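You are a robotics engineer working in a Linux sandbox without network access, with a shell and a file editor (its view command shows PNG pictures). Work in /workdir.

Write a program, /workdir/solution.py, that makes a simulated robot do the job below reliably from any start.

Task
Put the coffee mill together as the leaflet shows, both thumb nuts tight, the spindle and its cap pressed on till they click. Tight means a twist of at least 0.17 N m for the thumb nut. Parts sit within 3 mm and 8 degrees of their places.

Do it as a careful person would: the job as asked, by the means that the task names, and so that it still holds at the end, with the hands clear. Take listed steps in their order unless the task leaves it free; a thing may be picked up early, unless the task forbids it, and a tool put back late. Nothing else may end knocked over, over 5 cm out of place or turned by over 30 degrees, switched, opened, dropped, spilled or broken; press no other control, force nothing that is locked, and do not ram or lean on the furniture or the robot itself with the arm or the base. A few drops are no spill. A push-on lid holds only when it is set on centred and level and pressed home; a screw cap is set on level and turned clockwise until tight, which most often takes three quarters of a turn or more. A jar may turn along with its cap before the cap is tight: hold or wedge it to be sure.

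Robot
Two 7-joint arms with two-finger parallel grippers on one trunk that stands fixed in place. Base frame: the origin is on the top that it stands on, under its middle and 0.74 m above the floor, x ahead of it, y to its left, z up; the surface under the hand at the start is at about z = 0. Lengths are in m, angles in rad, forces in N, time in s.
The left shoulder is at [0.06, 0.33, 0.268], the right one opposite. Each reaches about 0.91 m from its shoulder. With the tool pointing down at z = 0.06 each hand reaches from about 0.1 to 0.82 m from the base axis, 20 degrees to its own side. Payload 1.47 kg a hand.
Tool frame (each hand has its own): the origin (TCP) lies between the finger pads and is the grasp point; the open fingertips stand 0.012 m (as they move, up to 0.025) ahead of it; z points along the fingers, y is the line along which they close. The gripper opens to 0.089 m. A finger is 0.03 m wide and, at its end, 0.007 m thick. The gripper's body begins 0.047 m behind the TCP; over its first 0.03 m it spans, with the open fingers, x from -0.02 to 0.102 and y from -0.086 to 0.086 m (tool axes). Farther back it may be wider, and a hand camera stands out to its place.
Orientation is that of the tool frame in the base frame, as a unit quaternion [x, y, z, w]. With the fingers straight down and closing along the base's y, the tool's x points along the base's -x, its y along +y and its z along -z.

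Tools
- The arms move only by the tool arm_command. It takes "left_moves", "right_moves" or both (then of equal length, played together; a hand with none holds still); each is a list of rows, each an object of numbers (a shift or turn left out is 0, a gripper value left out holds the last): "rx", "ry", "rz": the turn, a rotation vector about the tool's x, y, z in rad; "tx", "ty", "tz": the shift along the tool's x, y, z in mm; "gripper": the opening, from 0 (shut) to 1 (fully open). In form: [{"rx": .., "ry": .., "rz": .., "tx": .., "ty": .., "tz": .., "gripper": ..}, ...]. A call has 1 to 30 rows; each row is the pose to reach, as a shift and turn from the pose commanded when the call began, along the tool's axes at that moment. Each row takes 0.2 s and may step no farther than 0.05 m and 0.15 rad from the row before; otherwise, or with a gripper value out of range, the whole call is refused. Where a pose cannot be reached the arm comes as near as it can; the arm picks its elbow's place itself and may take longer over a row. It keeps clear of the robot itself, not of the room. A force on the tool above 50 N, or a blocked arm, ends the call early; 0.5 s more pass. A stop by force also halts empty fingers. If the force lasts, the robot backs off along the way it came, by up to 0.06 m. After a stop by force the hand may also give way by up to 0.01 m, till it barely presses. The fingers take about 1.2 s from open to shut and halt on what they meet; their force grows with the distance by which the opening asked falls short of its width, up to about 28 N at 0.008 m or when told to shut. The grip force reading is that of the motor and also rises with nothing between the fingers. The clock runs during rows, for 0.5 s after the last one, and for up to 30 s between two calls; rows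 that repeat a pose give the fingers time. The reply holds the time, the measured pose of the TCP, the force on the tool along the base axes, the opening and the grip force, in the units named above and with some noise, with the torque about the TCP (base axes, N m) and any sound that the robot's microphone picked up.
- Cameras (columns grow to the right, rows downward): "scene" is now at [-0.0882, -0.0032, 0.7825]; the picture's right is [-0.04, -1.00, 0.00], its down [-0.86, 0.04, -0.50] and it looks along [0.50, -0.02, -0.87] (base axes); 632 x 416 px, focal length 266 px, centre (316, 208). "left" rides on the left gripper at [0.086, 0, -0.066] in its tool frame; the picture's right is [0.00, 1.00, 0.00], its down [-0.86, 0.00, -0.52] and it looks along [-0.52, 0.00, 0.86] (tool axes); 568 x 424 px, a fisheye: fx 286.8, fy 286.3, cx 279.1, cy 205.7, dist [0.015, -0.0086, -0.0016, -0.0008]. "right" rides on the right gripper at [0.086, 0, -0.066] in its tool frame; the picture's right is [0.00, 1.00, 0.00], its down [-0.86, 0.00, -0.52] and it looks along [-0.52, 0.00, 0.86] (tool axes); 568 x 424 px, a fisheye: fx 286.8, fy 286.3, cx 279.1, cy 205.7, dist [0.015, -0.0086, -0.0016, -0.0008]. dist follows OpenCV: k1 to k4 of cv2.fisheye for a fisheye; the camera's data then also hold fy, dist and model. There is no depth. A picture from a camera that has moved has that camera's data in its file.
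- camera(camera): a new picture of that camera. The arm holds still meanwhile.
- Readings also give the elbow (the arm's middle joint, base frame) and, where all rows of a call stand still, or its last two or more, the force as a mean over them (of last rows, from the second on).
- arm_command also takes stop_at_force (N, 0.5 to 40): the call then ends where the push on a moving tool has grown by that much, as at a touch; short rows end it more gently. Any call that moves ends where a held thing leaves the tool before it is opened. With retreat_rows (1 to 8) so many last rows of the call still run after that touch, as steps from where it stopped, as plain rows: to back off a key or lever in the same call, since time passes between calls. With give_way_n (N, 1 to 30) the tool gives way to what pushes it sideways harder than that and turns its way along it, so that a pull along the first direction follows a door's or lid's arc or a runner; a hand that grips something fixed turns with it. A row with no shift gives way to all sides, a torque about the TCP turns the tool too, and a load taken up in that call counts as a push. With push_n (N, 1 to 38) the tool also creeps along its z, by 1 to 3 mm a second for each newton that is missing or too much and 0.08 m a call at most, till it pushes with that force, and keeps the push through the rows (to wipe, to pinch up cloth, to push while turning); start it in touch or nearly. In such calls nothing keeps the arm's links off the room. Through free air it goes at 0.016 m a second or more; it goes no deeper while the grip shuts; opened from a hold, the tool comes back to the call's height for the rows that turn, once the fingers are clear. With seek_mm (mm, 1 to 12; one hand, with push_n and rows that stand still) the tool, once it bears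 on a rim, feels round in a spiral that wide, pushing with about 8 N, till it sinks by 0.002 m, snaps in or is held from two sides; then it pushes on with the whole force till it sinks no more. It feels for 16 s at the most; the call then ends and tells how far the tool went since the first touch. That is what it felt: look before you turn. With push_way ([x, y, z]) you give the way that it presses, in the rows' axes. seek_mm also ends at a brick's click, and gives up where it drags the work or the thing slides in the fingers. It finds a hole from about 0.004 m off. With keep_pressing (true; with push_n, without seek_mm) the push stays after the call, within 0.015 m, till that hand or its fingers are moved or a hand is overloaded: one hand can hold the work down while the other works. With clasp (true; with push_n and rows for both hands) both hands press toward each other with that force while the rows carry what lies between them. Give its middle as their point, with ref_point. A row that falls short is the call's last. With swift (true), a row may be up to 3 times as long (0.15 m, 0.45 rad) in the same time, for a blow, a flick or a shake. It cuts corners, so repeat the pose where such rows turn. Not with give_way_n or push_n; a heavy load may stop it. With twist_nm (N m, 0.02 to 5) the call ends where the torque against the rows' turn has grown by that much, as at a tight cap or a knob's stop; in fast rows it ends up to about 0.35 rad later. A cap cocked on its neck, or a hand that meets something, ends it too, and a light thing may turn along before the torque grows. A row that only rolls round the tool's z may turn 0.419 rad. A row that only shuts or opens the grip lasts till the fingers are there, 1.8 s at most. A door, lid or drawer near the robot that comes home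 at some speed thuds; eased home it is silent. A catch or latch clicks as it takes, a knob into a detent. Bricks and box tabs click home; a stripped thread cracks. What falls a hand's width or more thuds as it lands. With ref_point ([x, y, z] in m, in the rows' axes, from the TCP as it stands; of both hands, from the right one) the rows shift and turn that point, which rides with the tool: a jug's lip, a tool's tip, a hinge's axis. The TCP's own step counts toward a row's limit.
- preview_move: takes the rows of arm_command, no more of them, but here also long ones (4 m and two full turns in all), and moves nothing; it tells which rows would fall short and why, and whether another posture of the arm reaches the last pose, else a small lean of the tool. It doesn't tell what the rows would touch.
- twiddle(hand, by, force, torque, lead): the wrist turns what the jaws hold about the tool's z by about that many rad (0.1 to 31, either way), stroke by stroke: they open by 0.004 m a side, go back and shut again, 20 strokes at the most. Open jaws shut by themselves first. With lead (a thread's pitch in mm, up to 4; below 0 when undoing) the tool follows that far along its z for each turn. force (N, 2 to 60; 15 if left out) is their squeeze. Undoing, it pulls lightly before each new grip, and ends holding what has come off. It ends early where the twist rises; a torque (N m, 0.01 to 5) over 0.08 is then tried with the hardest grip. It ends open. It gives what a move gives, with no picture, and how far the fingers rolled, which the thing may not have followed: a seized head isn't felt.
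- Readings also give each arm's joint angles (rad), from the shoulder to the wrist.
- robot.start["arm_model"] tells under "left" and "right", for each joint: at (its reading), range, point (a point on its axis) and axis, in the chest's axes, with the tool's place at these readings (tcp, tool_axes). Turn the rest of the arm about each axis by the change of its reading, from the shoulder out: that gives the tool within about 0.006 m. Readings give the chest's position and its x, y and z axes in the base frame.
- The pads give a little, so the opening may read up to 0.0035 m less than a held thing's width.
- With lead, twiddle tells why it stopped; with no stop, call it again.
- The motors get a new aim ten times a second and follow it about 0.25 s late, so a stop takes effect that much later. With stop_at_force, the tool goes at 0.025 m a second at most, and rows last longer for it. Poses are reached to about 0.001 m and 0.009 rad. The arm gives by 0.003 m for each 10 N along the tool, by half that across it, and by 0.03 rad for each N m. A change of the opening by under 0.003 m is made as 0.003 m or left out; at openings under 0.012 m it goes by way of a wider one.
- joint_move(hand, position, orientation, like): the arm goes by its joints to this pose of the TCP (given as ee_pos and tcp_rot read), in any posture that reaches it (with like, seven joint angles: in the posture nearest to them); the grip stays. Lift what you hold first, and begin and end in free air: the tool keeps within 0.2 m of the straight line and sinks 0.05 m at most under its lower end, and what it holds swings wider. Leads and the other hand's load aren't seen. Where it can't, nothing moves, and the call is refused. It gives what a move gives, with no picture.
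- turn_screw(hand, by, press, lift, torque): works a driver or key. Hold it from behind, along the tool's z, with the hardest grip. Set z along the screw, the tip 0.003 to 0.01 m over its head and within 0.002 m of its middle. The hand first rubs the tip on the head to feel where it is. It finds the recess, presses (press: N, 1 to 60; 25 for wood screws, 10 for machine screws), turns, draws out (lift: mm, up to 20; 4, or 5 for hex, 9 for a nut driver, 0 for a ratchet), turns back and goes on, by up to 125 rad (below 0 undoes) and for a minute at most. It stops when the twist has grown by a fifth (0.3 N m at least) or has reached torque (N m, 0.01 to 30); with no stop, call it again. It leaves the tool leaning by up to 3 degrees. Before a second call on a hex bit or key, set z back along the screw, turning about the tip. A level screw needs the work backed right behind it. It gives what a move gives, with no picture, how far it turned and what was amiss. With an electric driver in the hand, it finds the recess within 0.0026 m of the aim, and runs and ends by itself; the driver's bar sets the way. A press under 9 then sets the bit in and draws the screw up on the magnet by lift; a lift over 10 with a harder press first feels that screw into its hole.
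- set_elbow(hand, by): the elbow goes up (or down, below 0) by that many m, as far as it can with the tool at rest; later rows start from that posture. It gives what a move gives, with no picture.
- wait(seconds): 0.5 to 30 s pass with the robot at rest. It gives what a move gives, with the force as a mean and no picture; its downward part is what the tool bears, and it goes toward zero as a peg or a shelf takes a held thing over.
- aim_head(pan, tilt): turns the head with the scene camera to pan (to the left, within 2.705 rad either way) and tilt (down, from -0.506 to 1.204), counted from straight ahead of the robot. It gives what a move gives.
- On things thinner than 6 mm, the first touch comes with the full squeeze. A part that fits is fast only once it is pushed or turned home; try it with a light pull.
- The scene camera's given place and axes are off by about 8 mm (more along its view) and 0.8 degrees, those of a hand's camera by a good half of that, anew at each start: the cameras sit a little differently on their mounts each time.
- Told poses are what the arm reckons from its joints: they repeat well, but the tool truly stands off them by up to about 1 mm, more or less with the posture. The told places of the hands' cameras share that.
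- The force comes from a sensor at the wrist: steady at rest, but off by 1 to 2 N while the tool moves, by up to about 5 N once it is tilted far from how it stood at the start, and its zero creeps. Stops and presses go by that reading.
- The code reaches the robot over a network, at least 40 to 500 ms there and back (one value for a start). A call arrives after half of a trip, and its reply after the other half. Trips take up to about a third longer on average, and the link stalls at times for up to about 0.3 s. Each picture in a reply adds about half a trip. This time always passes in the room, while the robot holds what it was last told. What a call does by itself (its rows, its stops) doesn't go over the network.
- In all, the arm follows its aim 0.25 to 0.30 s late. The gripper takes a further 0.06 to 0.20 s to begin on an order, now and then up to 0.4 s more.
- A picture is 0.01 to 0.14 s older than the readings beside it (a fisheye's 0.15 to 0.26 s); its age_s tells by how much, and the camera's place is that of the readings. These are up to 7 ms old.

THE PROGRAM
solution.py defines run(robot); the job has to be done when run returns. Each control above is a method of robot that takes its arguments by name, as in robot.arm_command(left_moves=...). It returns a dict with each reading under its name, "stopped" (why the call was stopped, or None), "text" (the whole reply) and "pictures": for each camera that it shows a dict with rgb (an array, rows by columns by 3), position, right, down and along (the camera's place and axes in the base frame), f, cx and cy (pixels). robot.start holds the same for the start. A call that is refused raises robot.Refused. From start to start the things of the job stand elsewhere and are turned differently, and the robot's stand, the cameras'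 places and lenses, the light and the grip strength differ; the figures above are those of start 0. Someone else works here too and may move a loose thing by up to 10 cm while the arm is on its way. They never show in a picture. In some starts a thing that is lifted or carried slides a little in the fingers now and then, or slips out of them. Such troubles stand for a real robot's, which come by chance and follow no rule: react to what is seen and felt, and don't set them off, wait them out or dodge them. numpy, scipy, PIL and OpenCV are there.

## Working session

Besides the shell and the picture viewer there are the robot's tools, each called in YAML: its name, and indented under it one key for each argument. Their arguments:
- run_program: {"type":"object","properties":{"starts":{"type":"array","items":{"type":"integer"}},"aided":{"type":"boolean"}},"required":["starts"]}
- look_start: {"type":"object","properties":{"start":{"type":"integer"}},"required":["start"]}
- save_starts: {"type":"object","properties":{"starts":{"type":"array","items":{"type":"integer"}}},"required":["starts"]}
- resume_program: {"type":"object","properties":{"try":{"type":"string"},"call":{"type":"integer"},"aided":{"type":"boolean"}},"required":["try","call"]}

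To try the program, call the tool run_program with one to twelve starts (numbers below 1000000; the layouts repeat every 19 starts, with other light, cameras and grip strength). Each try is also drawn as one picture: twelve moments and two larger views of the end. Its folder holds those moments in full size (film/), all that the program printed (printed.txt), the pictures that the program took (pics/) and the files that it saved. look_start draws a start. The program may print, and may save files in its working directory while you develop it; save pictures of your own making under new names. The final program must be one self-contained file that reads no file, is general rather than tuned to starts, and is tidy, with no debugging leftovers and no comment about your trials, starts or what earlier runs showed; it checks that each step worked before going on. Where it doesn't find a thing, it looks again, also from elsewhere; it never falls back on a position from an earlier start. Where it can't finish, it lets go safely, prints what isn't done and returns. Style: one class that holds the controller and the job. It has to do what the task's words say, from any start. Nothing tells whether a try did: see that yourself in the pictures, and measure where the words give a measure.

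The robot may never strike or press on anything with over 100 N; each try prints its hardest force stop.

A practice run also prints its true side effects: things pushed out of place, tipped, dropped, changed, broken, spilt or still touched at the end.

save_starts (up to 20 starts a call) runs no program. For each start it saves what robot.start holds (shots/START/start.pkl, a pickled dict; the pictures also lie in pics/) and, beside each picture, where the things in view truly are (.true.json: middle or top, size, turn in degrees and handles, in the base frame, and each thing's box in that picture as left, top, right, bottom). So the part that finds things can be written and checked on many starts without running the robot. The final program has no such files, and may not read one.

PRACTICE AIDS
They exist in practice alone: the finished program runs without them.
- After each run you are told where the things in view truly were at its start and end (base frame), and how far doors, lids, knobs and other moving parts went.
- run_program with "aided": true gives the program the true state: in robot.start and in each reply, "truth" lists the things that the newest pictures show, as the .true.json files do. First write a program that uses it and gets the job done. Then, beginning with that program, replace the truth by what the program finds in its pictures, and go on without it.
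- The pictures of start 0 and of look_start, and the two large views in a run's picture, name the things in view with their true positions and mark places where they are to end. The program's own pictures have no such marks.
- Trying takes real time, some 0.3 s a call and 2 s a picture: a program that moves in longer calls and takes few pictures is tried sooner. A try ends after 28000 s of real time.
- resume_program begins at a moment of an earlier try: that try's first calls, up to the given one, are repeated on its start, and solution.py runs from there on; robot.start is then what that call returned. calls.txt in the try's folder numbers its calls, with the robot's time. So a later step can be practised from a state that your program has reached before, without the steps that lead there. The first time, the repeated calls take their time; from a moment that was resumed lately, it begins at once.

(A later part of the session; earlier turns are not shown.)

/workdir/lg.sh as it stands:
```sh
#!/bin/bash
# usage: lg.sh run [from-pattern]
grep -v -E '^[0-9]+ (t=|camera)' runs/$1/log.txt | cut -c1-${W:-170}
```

```bash
cd /workdir && cat src/i_parts.py src/f_zgrips.py src/f_space.py
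```

```text
    # ------------------------------------------------------------ finding boards and parts

    def learn_wood(self, views):
        """Takes each camera's picture of the table's wood as the measure for its colours."""
        spots = apply(self.table, grid((300, 450), 25))
        for hand in HANDS:
            pixels = [(view, project(view, spots)) for view in views if view.hand == hand]
            seen = np.concatenate([tints(sample(v.rgb, p[None]))[0, in_picture(v, p, 40)] for v, p in pixels])
            self.wood[hand] = np.median(seen[(seen[:, 1] > 0.03) & (seen[:, 2] < -0.06)], 0)
        for view in views:
            view.wood = self.wood[view.hand]

    def screens(self, view):
        """The solids that may hide a loose part from a view."""
        return view.blinds + [s for o in (*FRAME, *self.fixtures[:1], *self.mill()) for s in o.solids]

    def table_cells(self):
        return apply(self.table, grid((388, 592), 4) + 14 * EZ).reshape(-1, 195, 3)

    def table_map(self, views, stuff):
        """For each cell of the table, the odds that this stuff lies there."""
        cells = self.table_cells()
        total, weights = 0, 0.01
        for view in views:
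            if "cells" not in view.fields:
                eye, pixels, coarse = view.camera[:3, 3], project(view, cells), cells[::3, ::3]
                free = ~hidden(self.screens(view), coarse.reshape(-1, 3), eye).reshape(coarse.shape[:2])
                free = cv2.erode(cv2.resize(free.astype(np.float32), cells.shape[1::-1]), None) > 0.99
                sharpness = (300 * eye[2] / length(cells - eye) ** 2) ** 4
                view.fields["cells"] = pixels, np.minimum(sharpness, 3) * free * in_picture(view, pixels, 8)
            pixels, weight = view.fields["cells"]
            total, weights = total + weight * sample(likeness(view, stuff), pixels), weights + weight
        return total / weights

    def views_of(self, point, views, count):
        """The views that show a point best, from different sides."""
        views = [v for v in views if in_picture(v, project(v, point), 25)]
        around = point + [[0, 0, 0], [9, 9, 0], [-9, 9, 0], [0, -12, 0]]
        views = [v for v in views if not hidden(self.screens(v), around, v.camera[:3, 3]).any()]
        chosen = []
        while views and len(chosen) < count:
            def cost(view):
                way = view.camera[:3, 3] - point
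                alike = sum(max(0, 0.5 - angle_between(way, v.camera[:3, 3] - point)) for v in chosen)
                return length(way) * (1 + alike + max(0, angle_between(way, EZ) - 0.7))
            costs = [cost(view) for view in views]
            if chosen and min(costs) > 620:
                break
            chosen.append(views.pop(int(np.argmin(costs))))
        return chosen

    def find_boards(self, views):
        """Finds the two blue boards, and the parts that are still on their stands."""
        cells = self.table_cells()
        labels, count = ndimage.label(ndimage.binary_opening(self.table_map(views, "blue") > 0.5, iterations=2))
        sizes = ndimage.sum_labels(labels > 0, labels, range(1, count + 1))
        patches = [cells[labels == k + 1, :2] for k in np.argsort(sizes)[::-1][:2] if sizes[k] > 1200]
        if len(patches) == 1 and len(patches[0]) > 4500:
            halves = patches[0][:, 1] > np.median(patches[0][:, 1])
            patches = [patches[0][halves], patches[0][~halves]]
        for patch in patches:
            (x, y), _, angle = cv2.minAreaRect(patch.astype(np.float32))
            seen = self.views_of(np.array([x, y, 8]), views, 4)
            poses = [pose((x, y, 0), turn(EZ * (angle + a + b) * DEG)) for a in (0, 90) for b in (-4, -2, 0, 2, 4)]
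            T = best_match(seen, SHAPES["board"], poses, grid(15, 3), 1.5).pose
            T = fit(seen, SHAPES["board"], T, sliding(4, 0.03), (4, 2)).pose
            options = []
            for kind, half in itertools.product(STANDS, (0, np.pi)):
                board = T @ spin(EZ * half)
                parts = [self.settle(k, board @ pose(at), views, on_stand=True) for k, at in STANDS[kind].items()]
                score = sum(agreement(v, SHAPES[kind], board, np.zeros((1, 3)))[0] for v in seen) / len(seen)
                options.append((score + 0.3 * max(p.score for p in parts), kind, board, parts))
            _, kind, board, parts = max(options, key=lambda option: option[0])
            self.boards.append(board)
            self.fixtures.append(moved(part_body(kind), board))
            self.loose += [part for part in parts if part.score > 0.35]

    def settle(self, kind, T, views, on_stand=False):
        """A part as the views show it near a pose; one that is all but level is taken as level."""
        thing = SHAPES[kind]
        views = self.views_of(apply(T, thing.middle), views, 4)
        if not views:
            return Record(kind=kind, pose=T, score=0.0, views=[], level=False, sure=False)
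        about = 1e-4 if thing.round else 0.15
        level, doubt = on_stand, 0.2 * (len(views) == 1)
        if not on_stand:
            T = fit(views, thing, T, [4, 4, 3, 0.25, 0.25, about], (4, 3, 2)).pose
            hull, tilt = apply(T, thing.hull), angle_between(T[:3, 2], EZ)
            under = self.ground(hull)
            level = tilt < (0.05 if np.ptp(under) else 0.3) and abs(hull[:, 2].min() - under.max()) < 4.5
            if level:
                T = pose(apply(T, thing.middle), upright(T)[:3, :3]) @ pose(-thing.middle)
                T[2, 3] = under.max()
            else:
                steady = np.ptp(under) > 0 or tilt > 2.9 or abs(tilt - np.pi / 2) < 0.35
                doubt += (0.04 if steady else 0.15) + 0.05 * max(0, abs((hull[:, 2] - under).min()) - 1.2)
                if thing.round:
                    T = pose(T[:3, 3], turn(EZ * heading_of(T[:3, 2])) @ turn(EY * tilt))
        if level:
            T = fit(views, thing, T, sliding(2.5, about / 3), (3, 2)).pose
        score = float(rating(views, kind, T)[0] - doubt)
        return Record(kind=kind, pose=T, score=score, views=views, level=level,
                      sure=on_stand or (level and score > 0.72 and len(views) > 1))

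    def match(self, kind, at, views, tilts):
        """The part of this kind, resting on the ground near a point, that suits the views best."""
        thing = SHAPES[kind]
        seen = self.views_of(at, views, 2 + thing.round)
        if not seen:
            return self.settle(kind, pose(at), [])
        found, size = [], length(thing.hull - thing.middle).max()
        for axes in attitudes(kind, tilts):
            T = pose(at, axes) @ pose(-thing.middle)
            shifts, hull = grid(6 + 0.6 * size, 1.8 + size / 40), apply(T, thing.hull[::len(thing.hull) // 40 + 1])
            rests = (self.ground(hull + shifts[:, None]) - hull[:, 2]).max(1)
            shifts[:, 2] = rests if thing.round else (rests + self.ground(at + shifts) - hull[:, 2].min()) / 2
            scores = rating(seen, kind, T, shifts, 0.6 + size / 70)
            found.append((scores.max(), shifted(T, shifts[np.argmax(scores)])))
        chosen = []
        for _, T in sorted(found, key=lambda item: -item[0]):
            if len(chosen) < 3 and all(length(step_between(T, other)[3:]) > 0.3 for other in chosen):
                chosen.append(T)
        return max((self.settle(kind, T, views) for T in chosen), key=lambda part: part.score)

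    def candidates(self, kind, views, count):
        """Points where the table shows a patch of a part's stuff and size that nothing known explains."""
        thing, cells = SHAPES[kind], self.table_cells()
        stuff = thing.solids[0].stuff
        odds = self.table_map(views, stuff)
        if kind == "ring":
            odds = np.maximum(odds, self.table_map(views, "dark"))
        x, y, _ = np.moveaxis(apply(inverse(self.leaflet), cells), -1, 0)
        odds[(np.abs(y) < 222) & (np.abs(x - 20) < 30)] = 0
        for known in self.loose:
            hull = apply(known.pose, SHAPES[known.kind].hull)
            if known.kind != "spindle" or not known.level:
                marks = apply(inverse(self.table), hull)[:, :2] / 4 + np.array(odds.shape[::-1]) // 2
                cv2.fillConvexPoly(odds, cv2.convexHull(marks.round().astype(np.int32)), 0)
        size = max(thing.solids[0].half[1], 7) / 4
        odds[:5] = odds[-5:] = odds[:, -5:] = 0
        response = cv2.GaussianBlur(odds, (0, 0), 0.6 * size) - cv2.GaussianBlur(odds, (0, 0), 1.8 * size)
        if thing.round and kind != "spindle":
            xx, xy, yy = (ndimage.gaussian_filter(odds, 0.8 * size, order) for order in ((0, 2), (1, 1), (2, 0)))
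            response -= 0.5 * size ** 2 * np.hypot(xx - yy, 2 * xy)
        for _ in range(count):
            best = np.unravel_index(np.argmax(response), response.shape)
            if response[best] > 0.04:
                yield cells[best]
            response[length(cells - cells[best]) < 6 * size + 12] = 0

    def missing(self):
        kinds = [step.kind for name, step in STEPS.items() if name not in self.built]
        for part in (*self.loose, *filter(None, self.held.values())):
            if part.kind in kinds:
                kinds.remove(part.kind)
        return kinds

    def admit(self, parts, least):
        """Takes the best of the parts found as known, if they are missed and stand in no other's place."""
        for part in sorted(parts, key=lambda p: -p.score):
            inside = apply(part.pose, np.concatenate(list(innards(part.kind).values())))
            taken = any(length(middle_of(p) - middle_of(part)) < 16
                        or np.mean(depth_in_any(placed(SHAPES[p.kind].solids, p.pose), inside) > 0) > 0.2
                        for p in self.loose)
            if part.score > least and part.kind in self.missing() and not taken:
                self.loose.append(part)

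    def find_parts(self, views):
        """Looks for the missing parts in the views: first standing as they should, then any way round."""
        found = []
        for kind in sorted(set(self.missing()), key=lambda k: SHAPES[k].round):
            found += [self.match(kind, at, views, (0,)) for at in self.candidates(kind, views, 3 + (kind == "nut"))]
        self.admit(found, 0.78)
        for kind in sorted(set(self.missing())):
            for at in self.candidates(kind, views, 4):
                found += [self.match(kind, at, views, tilts) for tilts in ((0,), odd_tilts(kind))]
        self.admit(found, 0.5)
        print("  known", [(p.kind, round(p.score, 2), round(angle_between(p.pose[:3, 2], EZ) / DEG)) for p in self.loose if not p.sure], "missing", self.missing())
# ---------------------------------------------------------------- ways to hold a part

LEANS = (0, 9, 14, -14, 19, 25, -25, 35, -35, 45, -45, -55)


def turnings(kind):
    """The turns about a part's own z that leave it as it is."""
    step = 15 if SHAPES[kind].round else 180 if kind == "bridge" else 360
    return [spin(EZ * a * DEG) for a in range(0, 360, step)]


@lru_cache(None)
def grips(kind, from_below=False):
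    """Tool poses in a part's frame that close across its waist, the best ones first.

    Each has its pivot: a frame between the pads, with the part's z and the fingers closing along y.
    """
    width, low, high = WAISTS[kind]
    tip, span = tip_reach(width), high - low
    waist = np.outer(np.linspace(low, high, 49), EZ)
    flip = pose((low + high) * EZ, turn(np.pi * EY)) if from_below else np.eye(4)
    heights = [low - 3, low - 1.5, *(high - d for d in (48, 36, 27, 20, 15, 12, 9, 7, 5.5) if d < span), low]
    sides = np.arange(0, 360, {"crank": 30, "drawer": 180}.get(kind, 360)) * DEG
    lengthwise = itertools.product(sides, LEANS, heights, (0, 10, -10), [0])
    crosswise = itertools.product(sides, (90, -90), [(low + high) / 2], (0, 10, -10), [min(width / 2 - 1.5, 7)])
    found = []
    for side, lean, height, aside, depth in (*lengthwise, *crosswise):
        G = flip @ pose(height * EZ, tool_axes(side, lean * DEG)) @ pose((aside * np.sign(lean), 0, depth - tip))
        x, _, z = apply(inverse(G), waist).T
        between = (np.abs(x) < 14) & (z < tip + 0.01) & (z > tip - 36)
        overlap = span * between.mean()
        if (overlap >= min(5.0, 0.9 * span) and (lean or not aside) and (span < 12 or height >= low)
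                and clearance(hand_body(round(width + 2)), [G], [part_body(kind)], 1) > 0.2):
            firmness = min(overlap + max(0, low - height), 30)
            cost = (0.25 * bool(lean) + abs(lean) / 25 + 0.015 * abs(aside) + 5 / firmness
                    + 0.4 * abs(np.sin(side)))
            found.append(Record(pose=G, side=side, lean=lean, cost=cost, from_below=from_below,
                                pivot=pose(waist[between].mean(0), turn(side * EZ))))
    return sorted(found, key=lambda g: g.cost)
# ---------------------------------------------------------------- keeping clear

def skin(solids, gap):
    """Points on solids, near enough to each other to show where they meet others."""
    def curves(s):
        yield from creases(s, gap)
        if s.round:
            a = np.linspace(0, 2 * np.pi, max(6, int(2 * np.pi * s.half[0] / gap)), endpoint=False)
            for z in np.arange(gap - s.half[2], s.half[2], gap):
                ring = np.c_[np.cos(a), np.sin(a), 0 * a] * np.interp(z, [-s.half[2], s.half[2]], s.radii)
                yield ring + z * EZ, ring
        else:
            corners = np.array(list(itertools.product((-1, 1), repeat=3))) * s.half
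            yield corners, corners
    return gathered(solids, curves)[0]


def body(solids, gap=5.0):
    points = skin(solids, gap)
    return Record(solids=list(solids), points=points, low=points.min(0), high=points.max(0))


def moved(thing, T):
    points = apply(T, thing.points)
    return Record(solids=placed(thing.solids, T), points=points, low=points.min(0), high=points.max(0))


def joined(*things):
    points = np.concatenate([thing.points for thing in things])
    return Record(solids=[s for thing in things for s in thing.solids], points=points,
                  low=points.min(0), high=points.max(0))


@lru_cache(None)
def part_body(kind):
    return body(SHAPES[kind].solids)


@lru_cache(None)
def hand_body(opening):
    return body(gripper(opening), 9.0)


def clearance(thing, poses, obstacles, enough=25.0):
    """The least gap, up to enough, between a body at any of the poses and the obstacles."""
    points = np.concatenate([apply(T, thing.points) for T in poses])
    low, high = points.min(0) - enough, points.max(0) + enough
    gap, near = enough, []
    for o in obstacles:
        if np.all(o.low < high) and np.all(o.high > low):
            close = points[np.all((points > o.low - enough) & (points < o.high + enough), 1)]
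            if len(close):
                gap = min(gap, -depth_in_any(o.solids, close).max())
            near.append(o.points[np.all((o.points > low) & (o.points < high), 1)])
    if near and gap > 0:
        near = np.concatenate(near)
        near = np.concatenate([apply(inverse(T), near) for T in poses])
        near = near[np.all((near > thing.low - enough) & (near < thing.high + enough), 1)]
        if len(near):
            gap = min(gap, -depth_in_any(thing.solids, near).max())
    return gap


def line(A, B, gap=12.0):
    """Poses along the straight way from A to B."""
    step = step_between(A, B)
    count = int(max(length(step[:3]), 100 * length(step[3:])) / gap) + 2
    return [nudged(A, share * step) for share in np.linspace(0, 1, count)]


def way_out(load, T, height, obstacles):
    """A free pose, at this height or T's own, that a hand gets to straight from T; or None.

    Near the robot's own frame the way slants away from it.
    """
    feet = [(T[:3, 3] - foot) * [1, 1, 0] for foot in (*map(shoulder, HANDS), -20 * EX)]
    away = min(feet, key=length)
    for by in (0, 35, 80) if length(away) < 260 else (0,):
        free = shifted(T, max(0, height - T[2, 3]) * EZ + by * unit(away))
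        if clearance(load, [free], obstacles, 16) >= 16:
            gap = clearance(load, line(T, free, 20)[1:], obstacles, 3)
            if gap >= 3 or gap > clearance(load, [T], obstacles, 3):
                return free
    return None


def column(hand, margin=0):
    """An arm's foot and shoulder, with a margin round them."""
    solids = [tube((0, 15), 66, "robot"), tube((15, 170), 54 + 1.2 * margin, "robot"),
              tube((170, 345 + margin), 66 + margin, "robot"), block((-115, -40), (-32, 32), (10, 100), "robot")]
    return body(placed(solids, pose(shoulder(hand) * [1, 1, 0])), 25)


def other_hand(hand):
    return HANDS[1 - HANDS.index(hand)]


def slabs(*spans):
    return [body([block(*span, "room")], 2000) for span in spans]


MAST = body([tube((0, 85), 51, "robot"), block((-110, 70), (-27, 27), (80, 111), "robot"),
             block((-70, 12), (-20, 20), (110, 800), "robot")], 12)
FRAME = [*map(column, HANDS), MAST]

# The robot keeps each arm a little off its own column and well off the other's.
KEEP_OFF = {hand: [column(hand, 8), column(other_hand(hand), 45), MAST] for hand in HANDS}
FLOOR = slabs(((-900, 1500), (-1500, 1500), (-300, 0)))

# What stands around the table, counted from its middle: the far wall, the left wall with its
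# window and sill, and the things on the counter to the right.
SURROUNDINGS = slabs(((400, 1500), (-1500, 1500), (0, 1500)), ((-50, 500), (600, 1500), (0, 1500)),
                     ((-1200, 500), (600, 1500), (0, 240)), ((-1200, 500), (690, 1500), (0, 1500)),
                     ((-1200, 10), (548, 700), (160, 245)), ((-1200, 500), (-1500, -690), (0, 320)))

# Places on the left half of the table to look at, each with the camera's side and slant in degrees.
MAIN_PLACES = (90, 160, 20, 12), (400, 200, 180, 12), (480, 380, 180, 12), (280, 400, 0, 12)
FAR_PLACES = (60, 480, -20, 35), (620, 330, 180, 30), (-30, 170, -20, 35), (300, 60, 90, 20), (330, 520, -90, 25)
```

```bash
cd /workdir && ./lg.sh 022_start12 | sed -n '/TROUBLE cap: the cap slipped/,/in hand/p' | head -30; cat devrun.py; ls runs/022_start12 | head -40
```

```text
TROUBLE cap: the cap slipped out of the fingers 1183.0
  known [] missing []
cap | cap cap right 0 8.53125 1.0
  located cap [ 0.11 -2.82  0.  ] 0.85 0.92
  grasp off [ 0.71  0.07 -0.5 ] opening 16.7 17.1
    TRUE hold cap [ 0.27 -0.33  0.4 ] tilt 180 0.0 
    TRUE hold cap [ 0.98 -1.09 -0.3 ] tilt 180 0.0 
  case [ 0.12  1.64 -0.22] 0.54
  in hand [-0.93 -0.33  0.15 -0.02 -0.  ] [-4.18 -0.36 -2.78 19.   -0.  ] 0.14 0.12
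from lib import *
import traceback
class Rec:
    """wraps a robot: logs calls, keeps pictures with the readings"""
    def __init__(s,robot): s._r=robot; s.start=robot.start; s.Refused=robot.Refused; s.last=robot.start; s.shots=[]; s.n=0; s.truth={}; s.log=open('log.txt','w'); s.tag=''; s._t(robot.start)
    def _t(s,r):
        if r.get('truth'): s.latest=r['truth']
    def __getattr__(s,name):
        def f(**k):
            try: r=getattr(s._r,name)(**k)
            except s.Refused as e:
                print('REFUSED',name,str(e)[:200],file=s.log,flush=True); raise
            s.n+=1; s._t(r)
            if 'left_ee_pos' in r: s.last=r
            h=k.get('hand') or k.get('camera') or ('left' if 'left_moves' in k else 'right' if 'right_moves' in k else None)
            if name=='camera':
                p=dict(r['pictures'][k['camera']]); p.update(hand=k['camera'],now={a:b for a,b in s.last.items() if a not in('pictures','text','truth')},truth=r.get('truth'),n=s.n,tag=s.tag)
                p['png']=cv2.imencode('.png',p.pop('rgb'))[1]
                s.shots.append(p); print(s.n,'camera',h,'shot',len(s.shots)-1,file=s.log,flush=True)
                m=s.__dict__.get('m')
                if m is not None and h!='scene':
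                    import copy
                    p['ctx']=copy.deepcopy(dict(held={a:b and Record(**{**vars(b),'view':None}) for a,b in m.held.items()},case=m.case,built=m.built,mount=m.mount,wood=m.wood))
                    if m.held[h] and r.get('truth'):
                        k=m.held[h].kind; T=m.tool(h); want=apply(m.held[h].hold,SHAPES[k].middle)
                        for t in r['truth']:
                            c=apply(inverse(T),1000*np.array(t['centre']))
                            if NAMES.get(t['name'])==k and length(c-want)<40: print('    TRUE hold',k,c-want,'tilt',t['tilt'],round(angle_between((T@m.held[h].hold)[:3,2],EZ)/DEG,1),'SLID' if length((c-want)[[0,2]])>2.5 else '',file=s.log,flush=True)
            elif name!='wait' and h:
                ex=[l for l in r['text'].split('\n') if not l.startswith(('left_','right_','chest','head','time_s','right joints','left joints'))]
                opt={a:b for a,b in k.items() if not a.endswith('_moves') and a not in('hand','position','orientation','like')}
                if h+'_moves' in k: opt['rows']=len(k[h+'_moves']); opt['last']={a:round(b,2) for a,b in k[h+'_moves'][-1].items() if abs(b)>.005 or a=='gripper'}
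                if 'left_ee_pos' in r: print(s.n,f"t={r['time_s']}",name,h,opt,'p',np.round(np.array(r[h+'_ee_pos'])*1000,1).tolist(),'F',r[h+'_ft_force'],'M',r[h+'_moment'],'o',round(r[h+'_opening']*1000,1),'g',r[h+'_gripper_force'],' '.join(ex)[:400],file=s.log,flush=True)
                else: print(s.n,name,h,r['text'][:300],file=s.log,flush=True)
            return r
        return f
    def save(s):
        pickle.dump(s.shots,open('shots.pkl','wb'))
def load_shots(path):
    S=pickle.load(open(path+'/shots.pkl','rb'))
    for p in S:
        if 'png' in p: p['rgb']=cv2.imdecode(p['png'],1)
    return S
def shot_view(p,mount=None):
    h=p['hand']; v=make_view(p,h)
    if h=='scene': v.camera=v.told; return v
    n=p['now']; v.tool=pose(1000*np.array(n[h+'_ee_pos']),Rotation.from_quat(n[h+'_tcp_rot']).as_matrix())
    v.camera=v.tool@(MOUNT if mount is None else mount[h]); v.blinds=placed(gripper(round(1000*n[h+'_opening'])),v.tool); del v.blinds[1:5]
    return v
class Fake:
    class Refused(Exception): pass
    def __init__(s,st): s.start=st
LAY=pickle.load(open('/workdir/layouts.pkl','rb'))
def lay(s,name): return [t for t in LAY[s%19] if NAMES.get(t['name'],t['name'])==name]
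def truth_part(t):
    n=NAMES[t['name']]
    return Record(kind=n,pose=truth_pose(t),tilt=t['tilt'],views=[])
def truth_world(m,s):
    L=LAY[s%19]
    m.loose=[truth_part(t) for t in L if t['name'] in NAMES and 'case' not in t['name']]
    g=lambda k:[p for p in m.loose if p.kind==k][0].pose
    R=turn(EZ*heading_of(g('bridge')[:3,0])); A=pose(g('bridge')[:3,3]*[1,1,0]-R@[-45,80,0],R)
    a=heading_of(g('spindle')[:3,3]-g('washer')[:3,3])-np.arctan2(150,85); R=turn(EZ*a); B=pose(g('spindle')[:3,3]*[1,1,0]-R@[80,80,0],R)
    m.fixtures+=[moved(part_body('crank board'),A),moved(part_body('burr board'),B)]; m.unseen=[]; m.boards=[A,B]
def checkpoint(m,rec,name):
    st={k:v for k,v in vars(m).items() if k not in('robot','now')}
    st['loose']=[Record(**{**vars(p),'views':[],'sure':p.sure and p.level}) for p in m.loose]
    pickle.dump(st,open(f'state_{name.replace(" ","_")}.pkl','wb')); print('--- checkpoint',name,'after call',rec.n,'t',m.now['time_s'],file=rec.log,flush=True)
def restore(m,path): vars(m).update(pickle.load(open(path,'rb')))
def start_no():
    import os,re; return int(re.search(r'start(\d+)',os.getcwd()).group(1))
def fix_opening(m,s):
    if m.case[:3,0]@truth_pose(lay(s,'case')[0])[:3,0]<0: m.case=m.case@spin(EZ*np.pi)
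calls.txt
film
film.png
log.txt
pics
printed.txt
shots.pkl
solution.py
state_bridge.pkl
state_cap.pkl
state_collar.pkl
state_cone.pkl
state_crank.pkl
state_drawer.pkl
state_first_nut.pkl
state_hopper.pkl
state_ring.pkl
state_second_nut.pkl
state_spindle.pkl
state_spring.pkl
state_washer.pkl
```

```bash
cd /workdir && cat t_plan.py; sed -n 1,40p t_why.py; cat lib.py; cat dev_full.py
```

```text
from t_why import *
for s in map(int,sys.argv[1:]):
    m=world(s); out=[]; t0=time.time()
    for name,st in STEPS.items():
        for k in range(6):
            part=[p for p in m.loose if p.kind==st.kind][0]
            mv,p,final=next((x for x in m.moves(name,part) if x[1]),(part,None,None))
            if not p: out.append(f'**{name} NONE**'); break
            if not final or p.cost>3.2: out.append(f"{name}:{mv.kind}{'' if final else '>aside'} {p.hand[0]} {p.grip.lean} {p.cost:.1f}")
            if final: break
            m.loose=[q for q in m.loose if q is not mv]
            for ly,spot in itertools.product((True,False) if p.grip.from_below else (False,True),m.free_spots(mv)):
                site=m.rest_site(p.hand,mv,spot,ly); st2=m.stance(site,p.grip)
                if st2: mv.pose=shifted(site.pose@st2.turn,-3*EZ); break
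            else: out.append('**no rest**')
            m.loose.append(mv)
        m.loose=[p for p in m.loose if p is not part]; m.built[name]=Record(kind=st.kind,pose=st.pose)
    print(s,round(time.time()-t0),out,flush=True)
from devrun import *
import sys
S=load_shots('runs/013_start0')
def world(s):
    m=MillAssembler(Fake(S[0]['now'])); lf=[t['centre'] for t in LAY[s] if 'leaflet' in t['name']]
    lf=np.array(lf[0])*1000 if lf else np.array([610,1000*lay(s,'case')[0]['centre'][1],0])
    m.place_room(pose((lf[0]-275,lf[1],0)),pose((lf[0]-94,lf[1],0))); truth_world(m,s); m.case=truth_pose(lay(s,'case')[0])
    for p in m.loose:
        p.level=True; p.sure=True
        if p.tilt>60: p.pose=pose(middle_of(p),turn(EY*p.tilt*DEG))@pose(-SHAPES[p.kind].middle)
    return m
def topview(m,name='v/a.png',extra=()):
    im=np.full((900,1300,3),255,np.uint8)
    def px(p): return (int(650-p[1]),int(760-p[0]))
    for o in [*m.fixtures,*FRAME,*m.mill(),*extra]:
        for p in o.points: cv2.circle(im,px(p),1,(120,120,120),-1)
    for q in m.loose:
        for p in moved(part_body(q.kind),q.pose).points: cv2.circle(im,px(p),1,(0,0,200),-1)
        cv2.putText(im,q.kind,px(q.pose[:3,3]+[15,0,0]),0,.4,(200,0,0),1)
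    for p in apply(m.table,SHAPES['table'].points): cv2.circle(im,px(p),1,(0,150,0),-1)
    if m.case is not None:
        for T in m.drawer_path():
            for p in moved(part_body('drawer'),T).points: cv2.circle(im,px(p),0,(0,150,150),-1)
    return im
if __name__=='__main__':
    ims=[cv2.resize(topview(world(s)),(975,675),interpolation=cv2.INTER_AREA) for s in (2,18,17)]
    m=world(14); restore(m,'runs/018_start14/state_drawer.pkl'); ims.append(cv2.resize(topview(m),(975,675),interpolation=cv2.INTER_AREA))
    save('v/a.png',[i[...,::-1] for i in ims],2)
import glob as _g, os as _o, linecache as _l
_src='\n\n'.join(open(_f).read().rstrip('\n')+'\n' for _f in sorted(_g.glob('/workdir/src/[a-y]_*.py')))
_name='/workdir/joined.py'
if not _o.path.exists(_name) or open(_name).read()!=_src: open(_name,'w').write(_src)
exec(compile(_src, _name, 'exec'), globals())
import pickle, json, time
NAMES={'coffee mill case':'case','grounds box':'drawer','cone burr':'cone','ring burr':'ring','burr spring':'spring','thrust washer':'washer','copper hopper':'hopper','bridge bar':'bridge','grind collar':'collar','crank arm':'crank','crank grip':'grip','mill spindle':'spindle','thumb nut':'nut','spindle cap':'cap'}
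def truth_pose(t):
    n=NAMES[t['name']]; R=turn(EZ*(t['yaw']+90*(n=='drawer'))*DEG)
    return pose(1000*np.array(t['centre'])-R@SHAPES[n].middle,R)
def crop(view,t,half,n=400,gain=1.4,things=(),raw=None):
    t=np.array(t,float); e=view.camera[:3,3]; a=unit(t-e)
    r=np.cross(a,EZ) if abs(a[2])<0.97 else -view.camera[:3,0]; r=unit(r-a*(r@a)); dn=np.cross(a,r)
    g=(np.arange(n)+.5)/n*2*half-half
    im=cv2.remap(view.rgb,project(view,t+g[None,:,None]*r+g[:,None,None]*dn).astype(np.float32),None,cv2.INTER_CUBIC)
    im=np.ascontiguousarray((255*np.clip(im/255.*gain,0,1)**0.8).astype(np.uint8))
    for k,(th,T) in enumerate(things):
        Y=traces(view,th,T).points-e; Y=Y*(((t-e)@a)/(Y@a))[:,None]+e-t
        for u,v in zip((Y@r+half)/(2*half)*n-.5,(Y@dn+half)/(2*half)*n-.5):
            cv2.circle(im,(int(u*8),int(v*8)),8,[(255,0,255),(0,255,0),(0,255,255)][k%3],-1,cv2.LINE_AA,3)
    return im
def save(name,ims,cols):
    h,w=ims[0].shape[:2]; rows=-(-len(ims)//cols); M=np.zeros((rows*h,cols*w,3),np.uint8)
    for i,im in enumerate(ims): M[i//cols*h:i//cols*h+h,i%cols*w:i%cols*w+w]=im
    cv2.imwrite(name,M[...,::-1])
np.set_printoptions(precision=2,suppress=True,linewidth=170)
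import os; os.environ['OPENBLAS_NUM_THREADS']='1'
import sys; sys.path.insert(0,'/workdir')
from devrun import *
import contextlib
RESUME=None
STOP=None
class Stop(Exception): pass
def run(robot):
    rec=Rec(robot); m=rec.m=MillAssembler(rec); t0=time.process_time(); last='ended'
    work=MillAssembler.work_on
    def hooked(self,name):
        if not self.unseen and name!=rec.tag and not any(self.held.values()):
            rec.tag=name; checkpoint(m,rec,name)
            if name==STOP: raise Stop()
        work(self,name)
    MillAssembler.work_on=hooked
    with contextlib.redirect_stdout(rec.log):
      try:
        if RESUME: restore(m,'/workdir/runs/'+RESUME)
        else: rec.tag='survey'
        m.assemble()
      except Stop: last='stopped'
      except Exception as e: print(traceback.format_exc()); last=f'FAILED at {rec.tag}: {e!r}'
    rec.log.flush()
    text=open('log.txt').read()
    print(last,'todo',m.to_do()[:1],'cpu',round(time.process_time()-t0),'troubles',text.count('TROUBLE'),'pokes',text.count('  poke'),'pops',text.count('pop'),'thuds',text.count('thud'))
    rec.save()
```

```bash
cd /workdir && cat src/e_arm.py | sed -n 1,60p; ./lg.sh 022_start2 | grep -v -E 'checkpoint' | sed -n '1,60p'
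```

```text
# ---------------------------------------------------------------- the robot's own body

HANDS = ("left", "right")
SIDE = {"left": 1, "right": -1}
UPPER_ARM, FOREARM, WRIST = np.array([[52.5, 0, 293], [-77.5, 0, 342.5], [-76, 0, 247]])
JOINT_LOW = np.array([-3.05, -2.02, -3.05, -0.05, -3.05, -1.65, -3.05])
JOINT_HIGH = np.array([3.05, 2.05, 3.05, 3.15, 3.05, 3.10, 3.05])
FLANGE = turn(EZ * np.pi)
MOUNT = pose((86.4, 0, -65.9), turn(-0.5428 * EY) @ turn(EZ * np.pi / 2))
LENS_SLACK = np.array([4, 4, 4, 0.012, 0.012, 0.012])
WIDEST = 88.7

# The case's rounded edges make it seem farther from a camera than it is, by this much.
ROUNDING = pose((0, -0.3, 1.0))


def shoulder(hand):
    return np.array([60.0, 330.0 * SIDE[hand], 268.0])


def joint_signs(hand):
    return np.array([-SIDE[hand], 1, -SIDE[hand], 1, -SIDE[hand], 1, -SIDE[hand]])


def turns(axis, angles):
    return Rotation.from_rotvec(np.outer(angles, axis)).as_matrix()


def arm_frames(hand, joints):
    """For rows of joint angles: the tool's poses, and balls (middle, radius) that fill the arm."""
    q = np.atleast_2d(joints) * joint_signs(hand)
    upper = turns(EZ, q[:, 0]) @ turns(EY, q[:, 1]) @ turns(EZ, q[:, 2])
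    fore = upper @ turns(EY, q[:, 3])
    last = fore @ turns(EZ, q[:, 4]) @ turns(EY, q[:, 5])
    start = shoulder(hand)
    elbow = start + upper @ UPPER_ARM
    wrist = elbow + fore @ FOREARM
    tools = np.tile(np.eye(4), (len(q), 1, 1))
    tools[:, :3, :3] = last @ turns(EZ, q[:, 6]) @ FLANGE
    tools[:, :3, 3] = wrist + last @ WRIST
    balls = [(start + upper @ [0, 0, 220], 70), (elbow, 75), (elbow + fore @ [-70, 0, 70], 65),
             (elbow + fore @ [-77, 0, 160], 55), (elbow + fore @ [-77, 0, 250], 55), (wrist, 55),
             (wrist + last @ [-76, 0, -20], 50), (wrist + last @ [-76, 0, 50], 48)]
    return tools, np.stack([b for b, _ in balls], 1), np.array([r for _, r in balls])


def postures(hand, T):
    """All joint angles that put the tool at T, for the last joint in small steps."""
    q7 = np.tile(np.arange(-2.9, 2.91, 0.05), 2)
    branch = np.repeat([1, -1], len(q7) // 2)
    last = T[:3, :3] @ FLANGE.T @ turns(EZ, -q7)
    to_wrist = T[:3, 3] - last @ WRIST - shoulder(hand)
    a, b = length(UPPER_ARM), length(FOREARM)
    bend = (length(to_wrist) ** 2 - a * a - b * b) / (2 * a * b)
    q4 = np.arccos(np.clip(bend, -1, 1)) + angle_between(UPPER_ARM, FOREARM)
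    elbow = turns(EY, q4)
    u1 = unit(UPPER_ARM + elbow @ FOREARM)
    u3 = np.cross(u1, EY)
    way, pin = unit(to_wrist), last[:, :, 1]
    shared = (way * pin).sum(1)
  room table [-0.53  3.7   0.74] [327.39 -55.35] 0.34
  room leaflet [ 3.91 15.41 -0.5 ] [521.79 -42.12] 0.65
  opening -0.05 6.5 11.38
  opening -0.42 7.9 11.53
  known [('collar', 0.9, 0), ('grip', 0.6, 0)] missing []
drawer | drawer drawer left 45 31.625 4.7
  located drawer [ 0.8   0.42 -0.  ] 0.82 0.83
  grasp off [0.18 0.11 0.08] opening 56.6 56.3
    TRUE hold drawer [ 0.28  0.06 -0.28] tilt 0 0.1 
REFUSED joint_move it found no way there; nothing moved
REFUSED joint_move it found no way there; nothing moved
REFUSED joint_move it found no way there; nothing moved
REFUSED joint_move it found no way there; nothing moved
TROUBLE drawer: no way for the arm 199.3
TROUBLE drawer: the drawer slipped out of the fingers 208.9
  known [('collar', 0.9, 0), ('grip', 0.6, 0)] missing []
drawer | drawer drawer left 19 33.375 3.0
TROUBLE drawer: no way for the arm 234.1
drawer | drawer drawer left -35 28.708333333333332 3.9
  located drawer [ 0.13 -0.2   0.  ] 0.82 0.84
  grasp off [ 0.29 -0.18 -0.07] opening 56.6 56.3
    TRUE hold drawer [ 0.16 -0.28  0.06] tilt 0 0.2 
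REFUSED joint_move it found no way there; nothing moved
    TRUE hold drawer [0.27 0.35 0.14] tilt 1 1.5 
  case [-0.22 -0.21  0.52] 0.41
  in hand [ 0.3   0.13 -0.36 -0.28  0.  ] [ 0.48  0.12 -0.65 -0.81  0.  ] 0.0 0.01
  in 40.0 0 0 47.5 [ 0.5  -0.09 -1.2 ]
  in 40.0 -0.8 0 47.6 [ 0.59 -0.13 -1.1 ]
  in 40.0 0.8 0 47.3 [ 0.59 -0.13 -0.8 ]
  in 40.0 0 1.5 47.6 [ 0.43 -0.28 -1.  ]
  in 40.0 0 -1.5 47.3 [ 0.69 -0.16 -1.  ]
TROUBLE drawer: the drawer would not go in 287.4
    TRUE hold drawer [-3.95  0.46  8.66] tilt 8 1.4 SLID
  case [-0.24 -0.08 -0.09] 0.42
  in hand [ 1.22  0.21  0.29  0.08 -0.  ] [-0.06 -0.11 -9.05  4.75  0.  ] 0.18 -0.1
REFUSED joint_move it found no way there; nothing moved
TROUBLE drawer: no way for the arm 314.3
TROUBLE drawer: no way for the arm 319.2
  inspected [('drawer', 0.87, 0), ('drawer', 0.87, 0), ('drawer', 0.87, 0)]
drawer | drawer None left -35 28.708333333333332 3.0
  located drawer [-0.87 -0.2  -0.  ] 0.83 0.87
  grasp off [-0.1  -0.51  0.02] opening 56.6 56.3
    TRUE hold drawer [ 0.21 -0.63  0.22] tilt 0 0.2 
TROUBLE drawer: no way for the arm 395.6
  known [('collar', 0.9, 0), ('grip', 0.6, 0)] missing []
drawer | drawer drawer left 0 26.083333333333336 0.8
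  located drawer [ 0.29 -0.19 -0.  ] 0.88 0.84
  grasp off [ 0.23 -0.38  0.26] opening 56.6 56.3
    TRUE hold drawer [ 1.12  0.   -0.02] tilt 0 0.2 
    TRUE hold drawer [ 0.61 -0.31 -0.2 ] tilt 1 1.4 
  case [ 0.12 -1.   -0.07] 0.46
  in hand [ 0.18  0.02 -0.   -0.04  0.  ] [ 0.32  0.03 -0.08 -0.07  0.  ] 0.0 0.0
  in -0.4 0 0 0.3 [ 0.05 -1.52  3.  ]
  pushed -1.7 [-0.1 -0.3  0.1]
spindle | spindle spindle left 0 81.5 0.4
  located spindle [ 0.71  0.27 -0.  ] 0.71 0.39
  grasp off [-0.36  0.25 -0.23] opening 8.2 8
    TRUE hold spindle [-0.6  -0.12 -0.25] tilt 0 0.2 
    TRUE hold spindle [-0.33  0.16  0.05] tilt 0 0.2 
  case [0.23 1.22 0.01] 0.57
```

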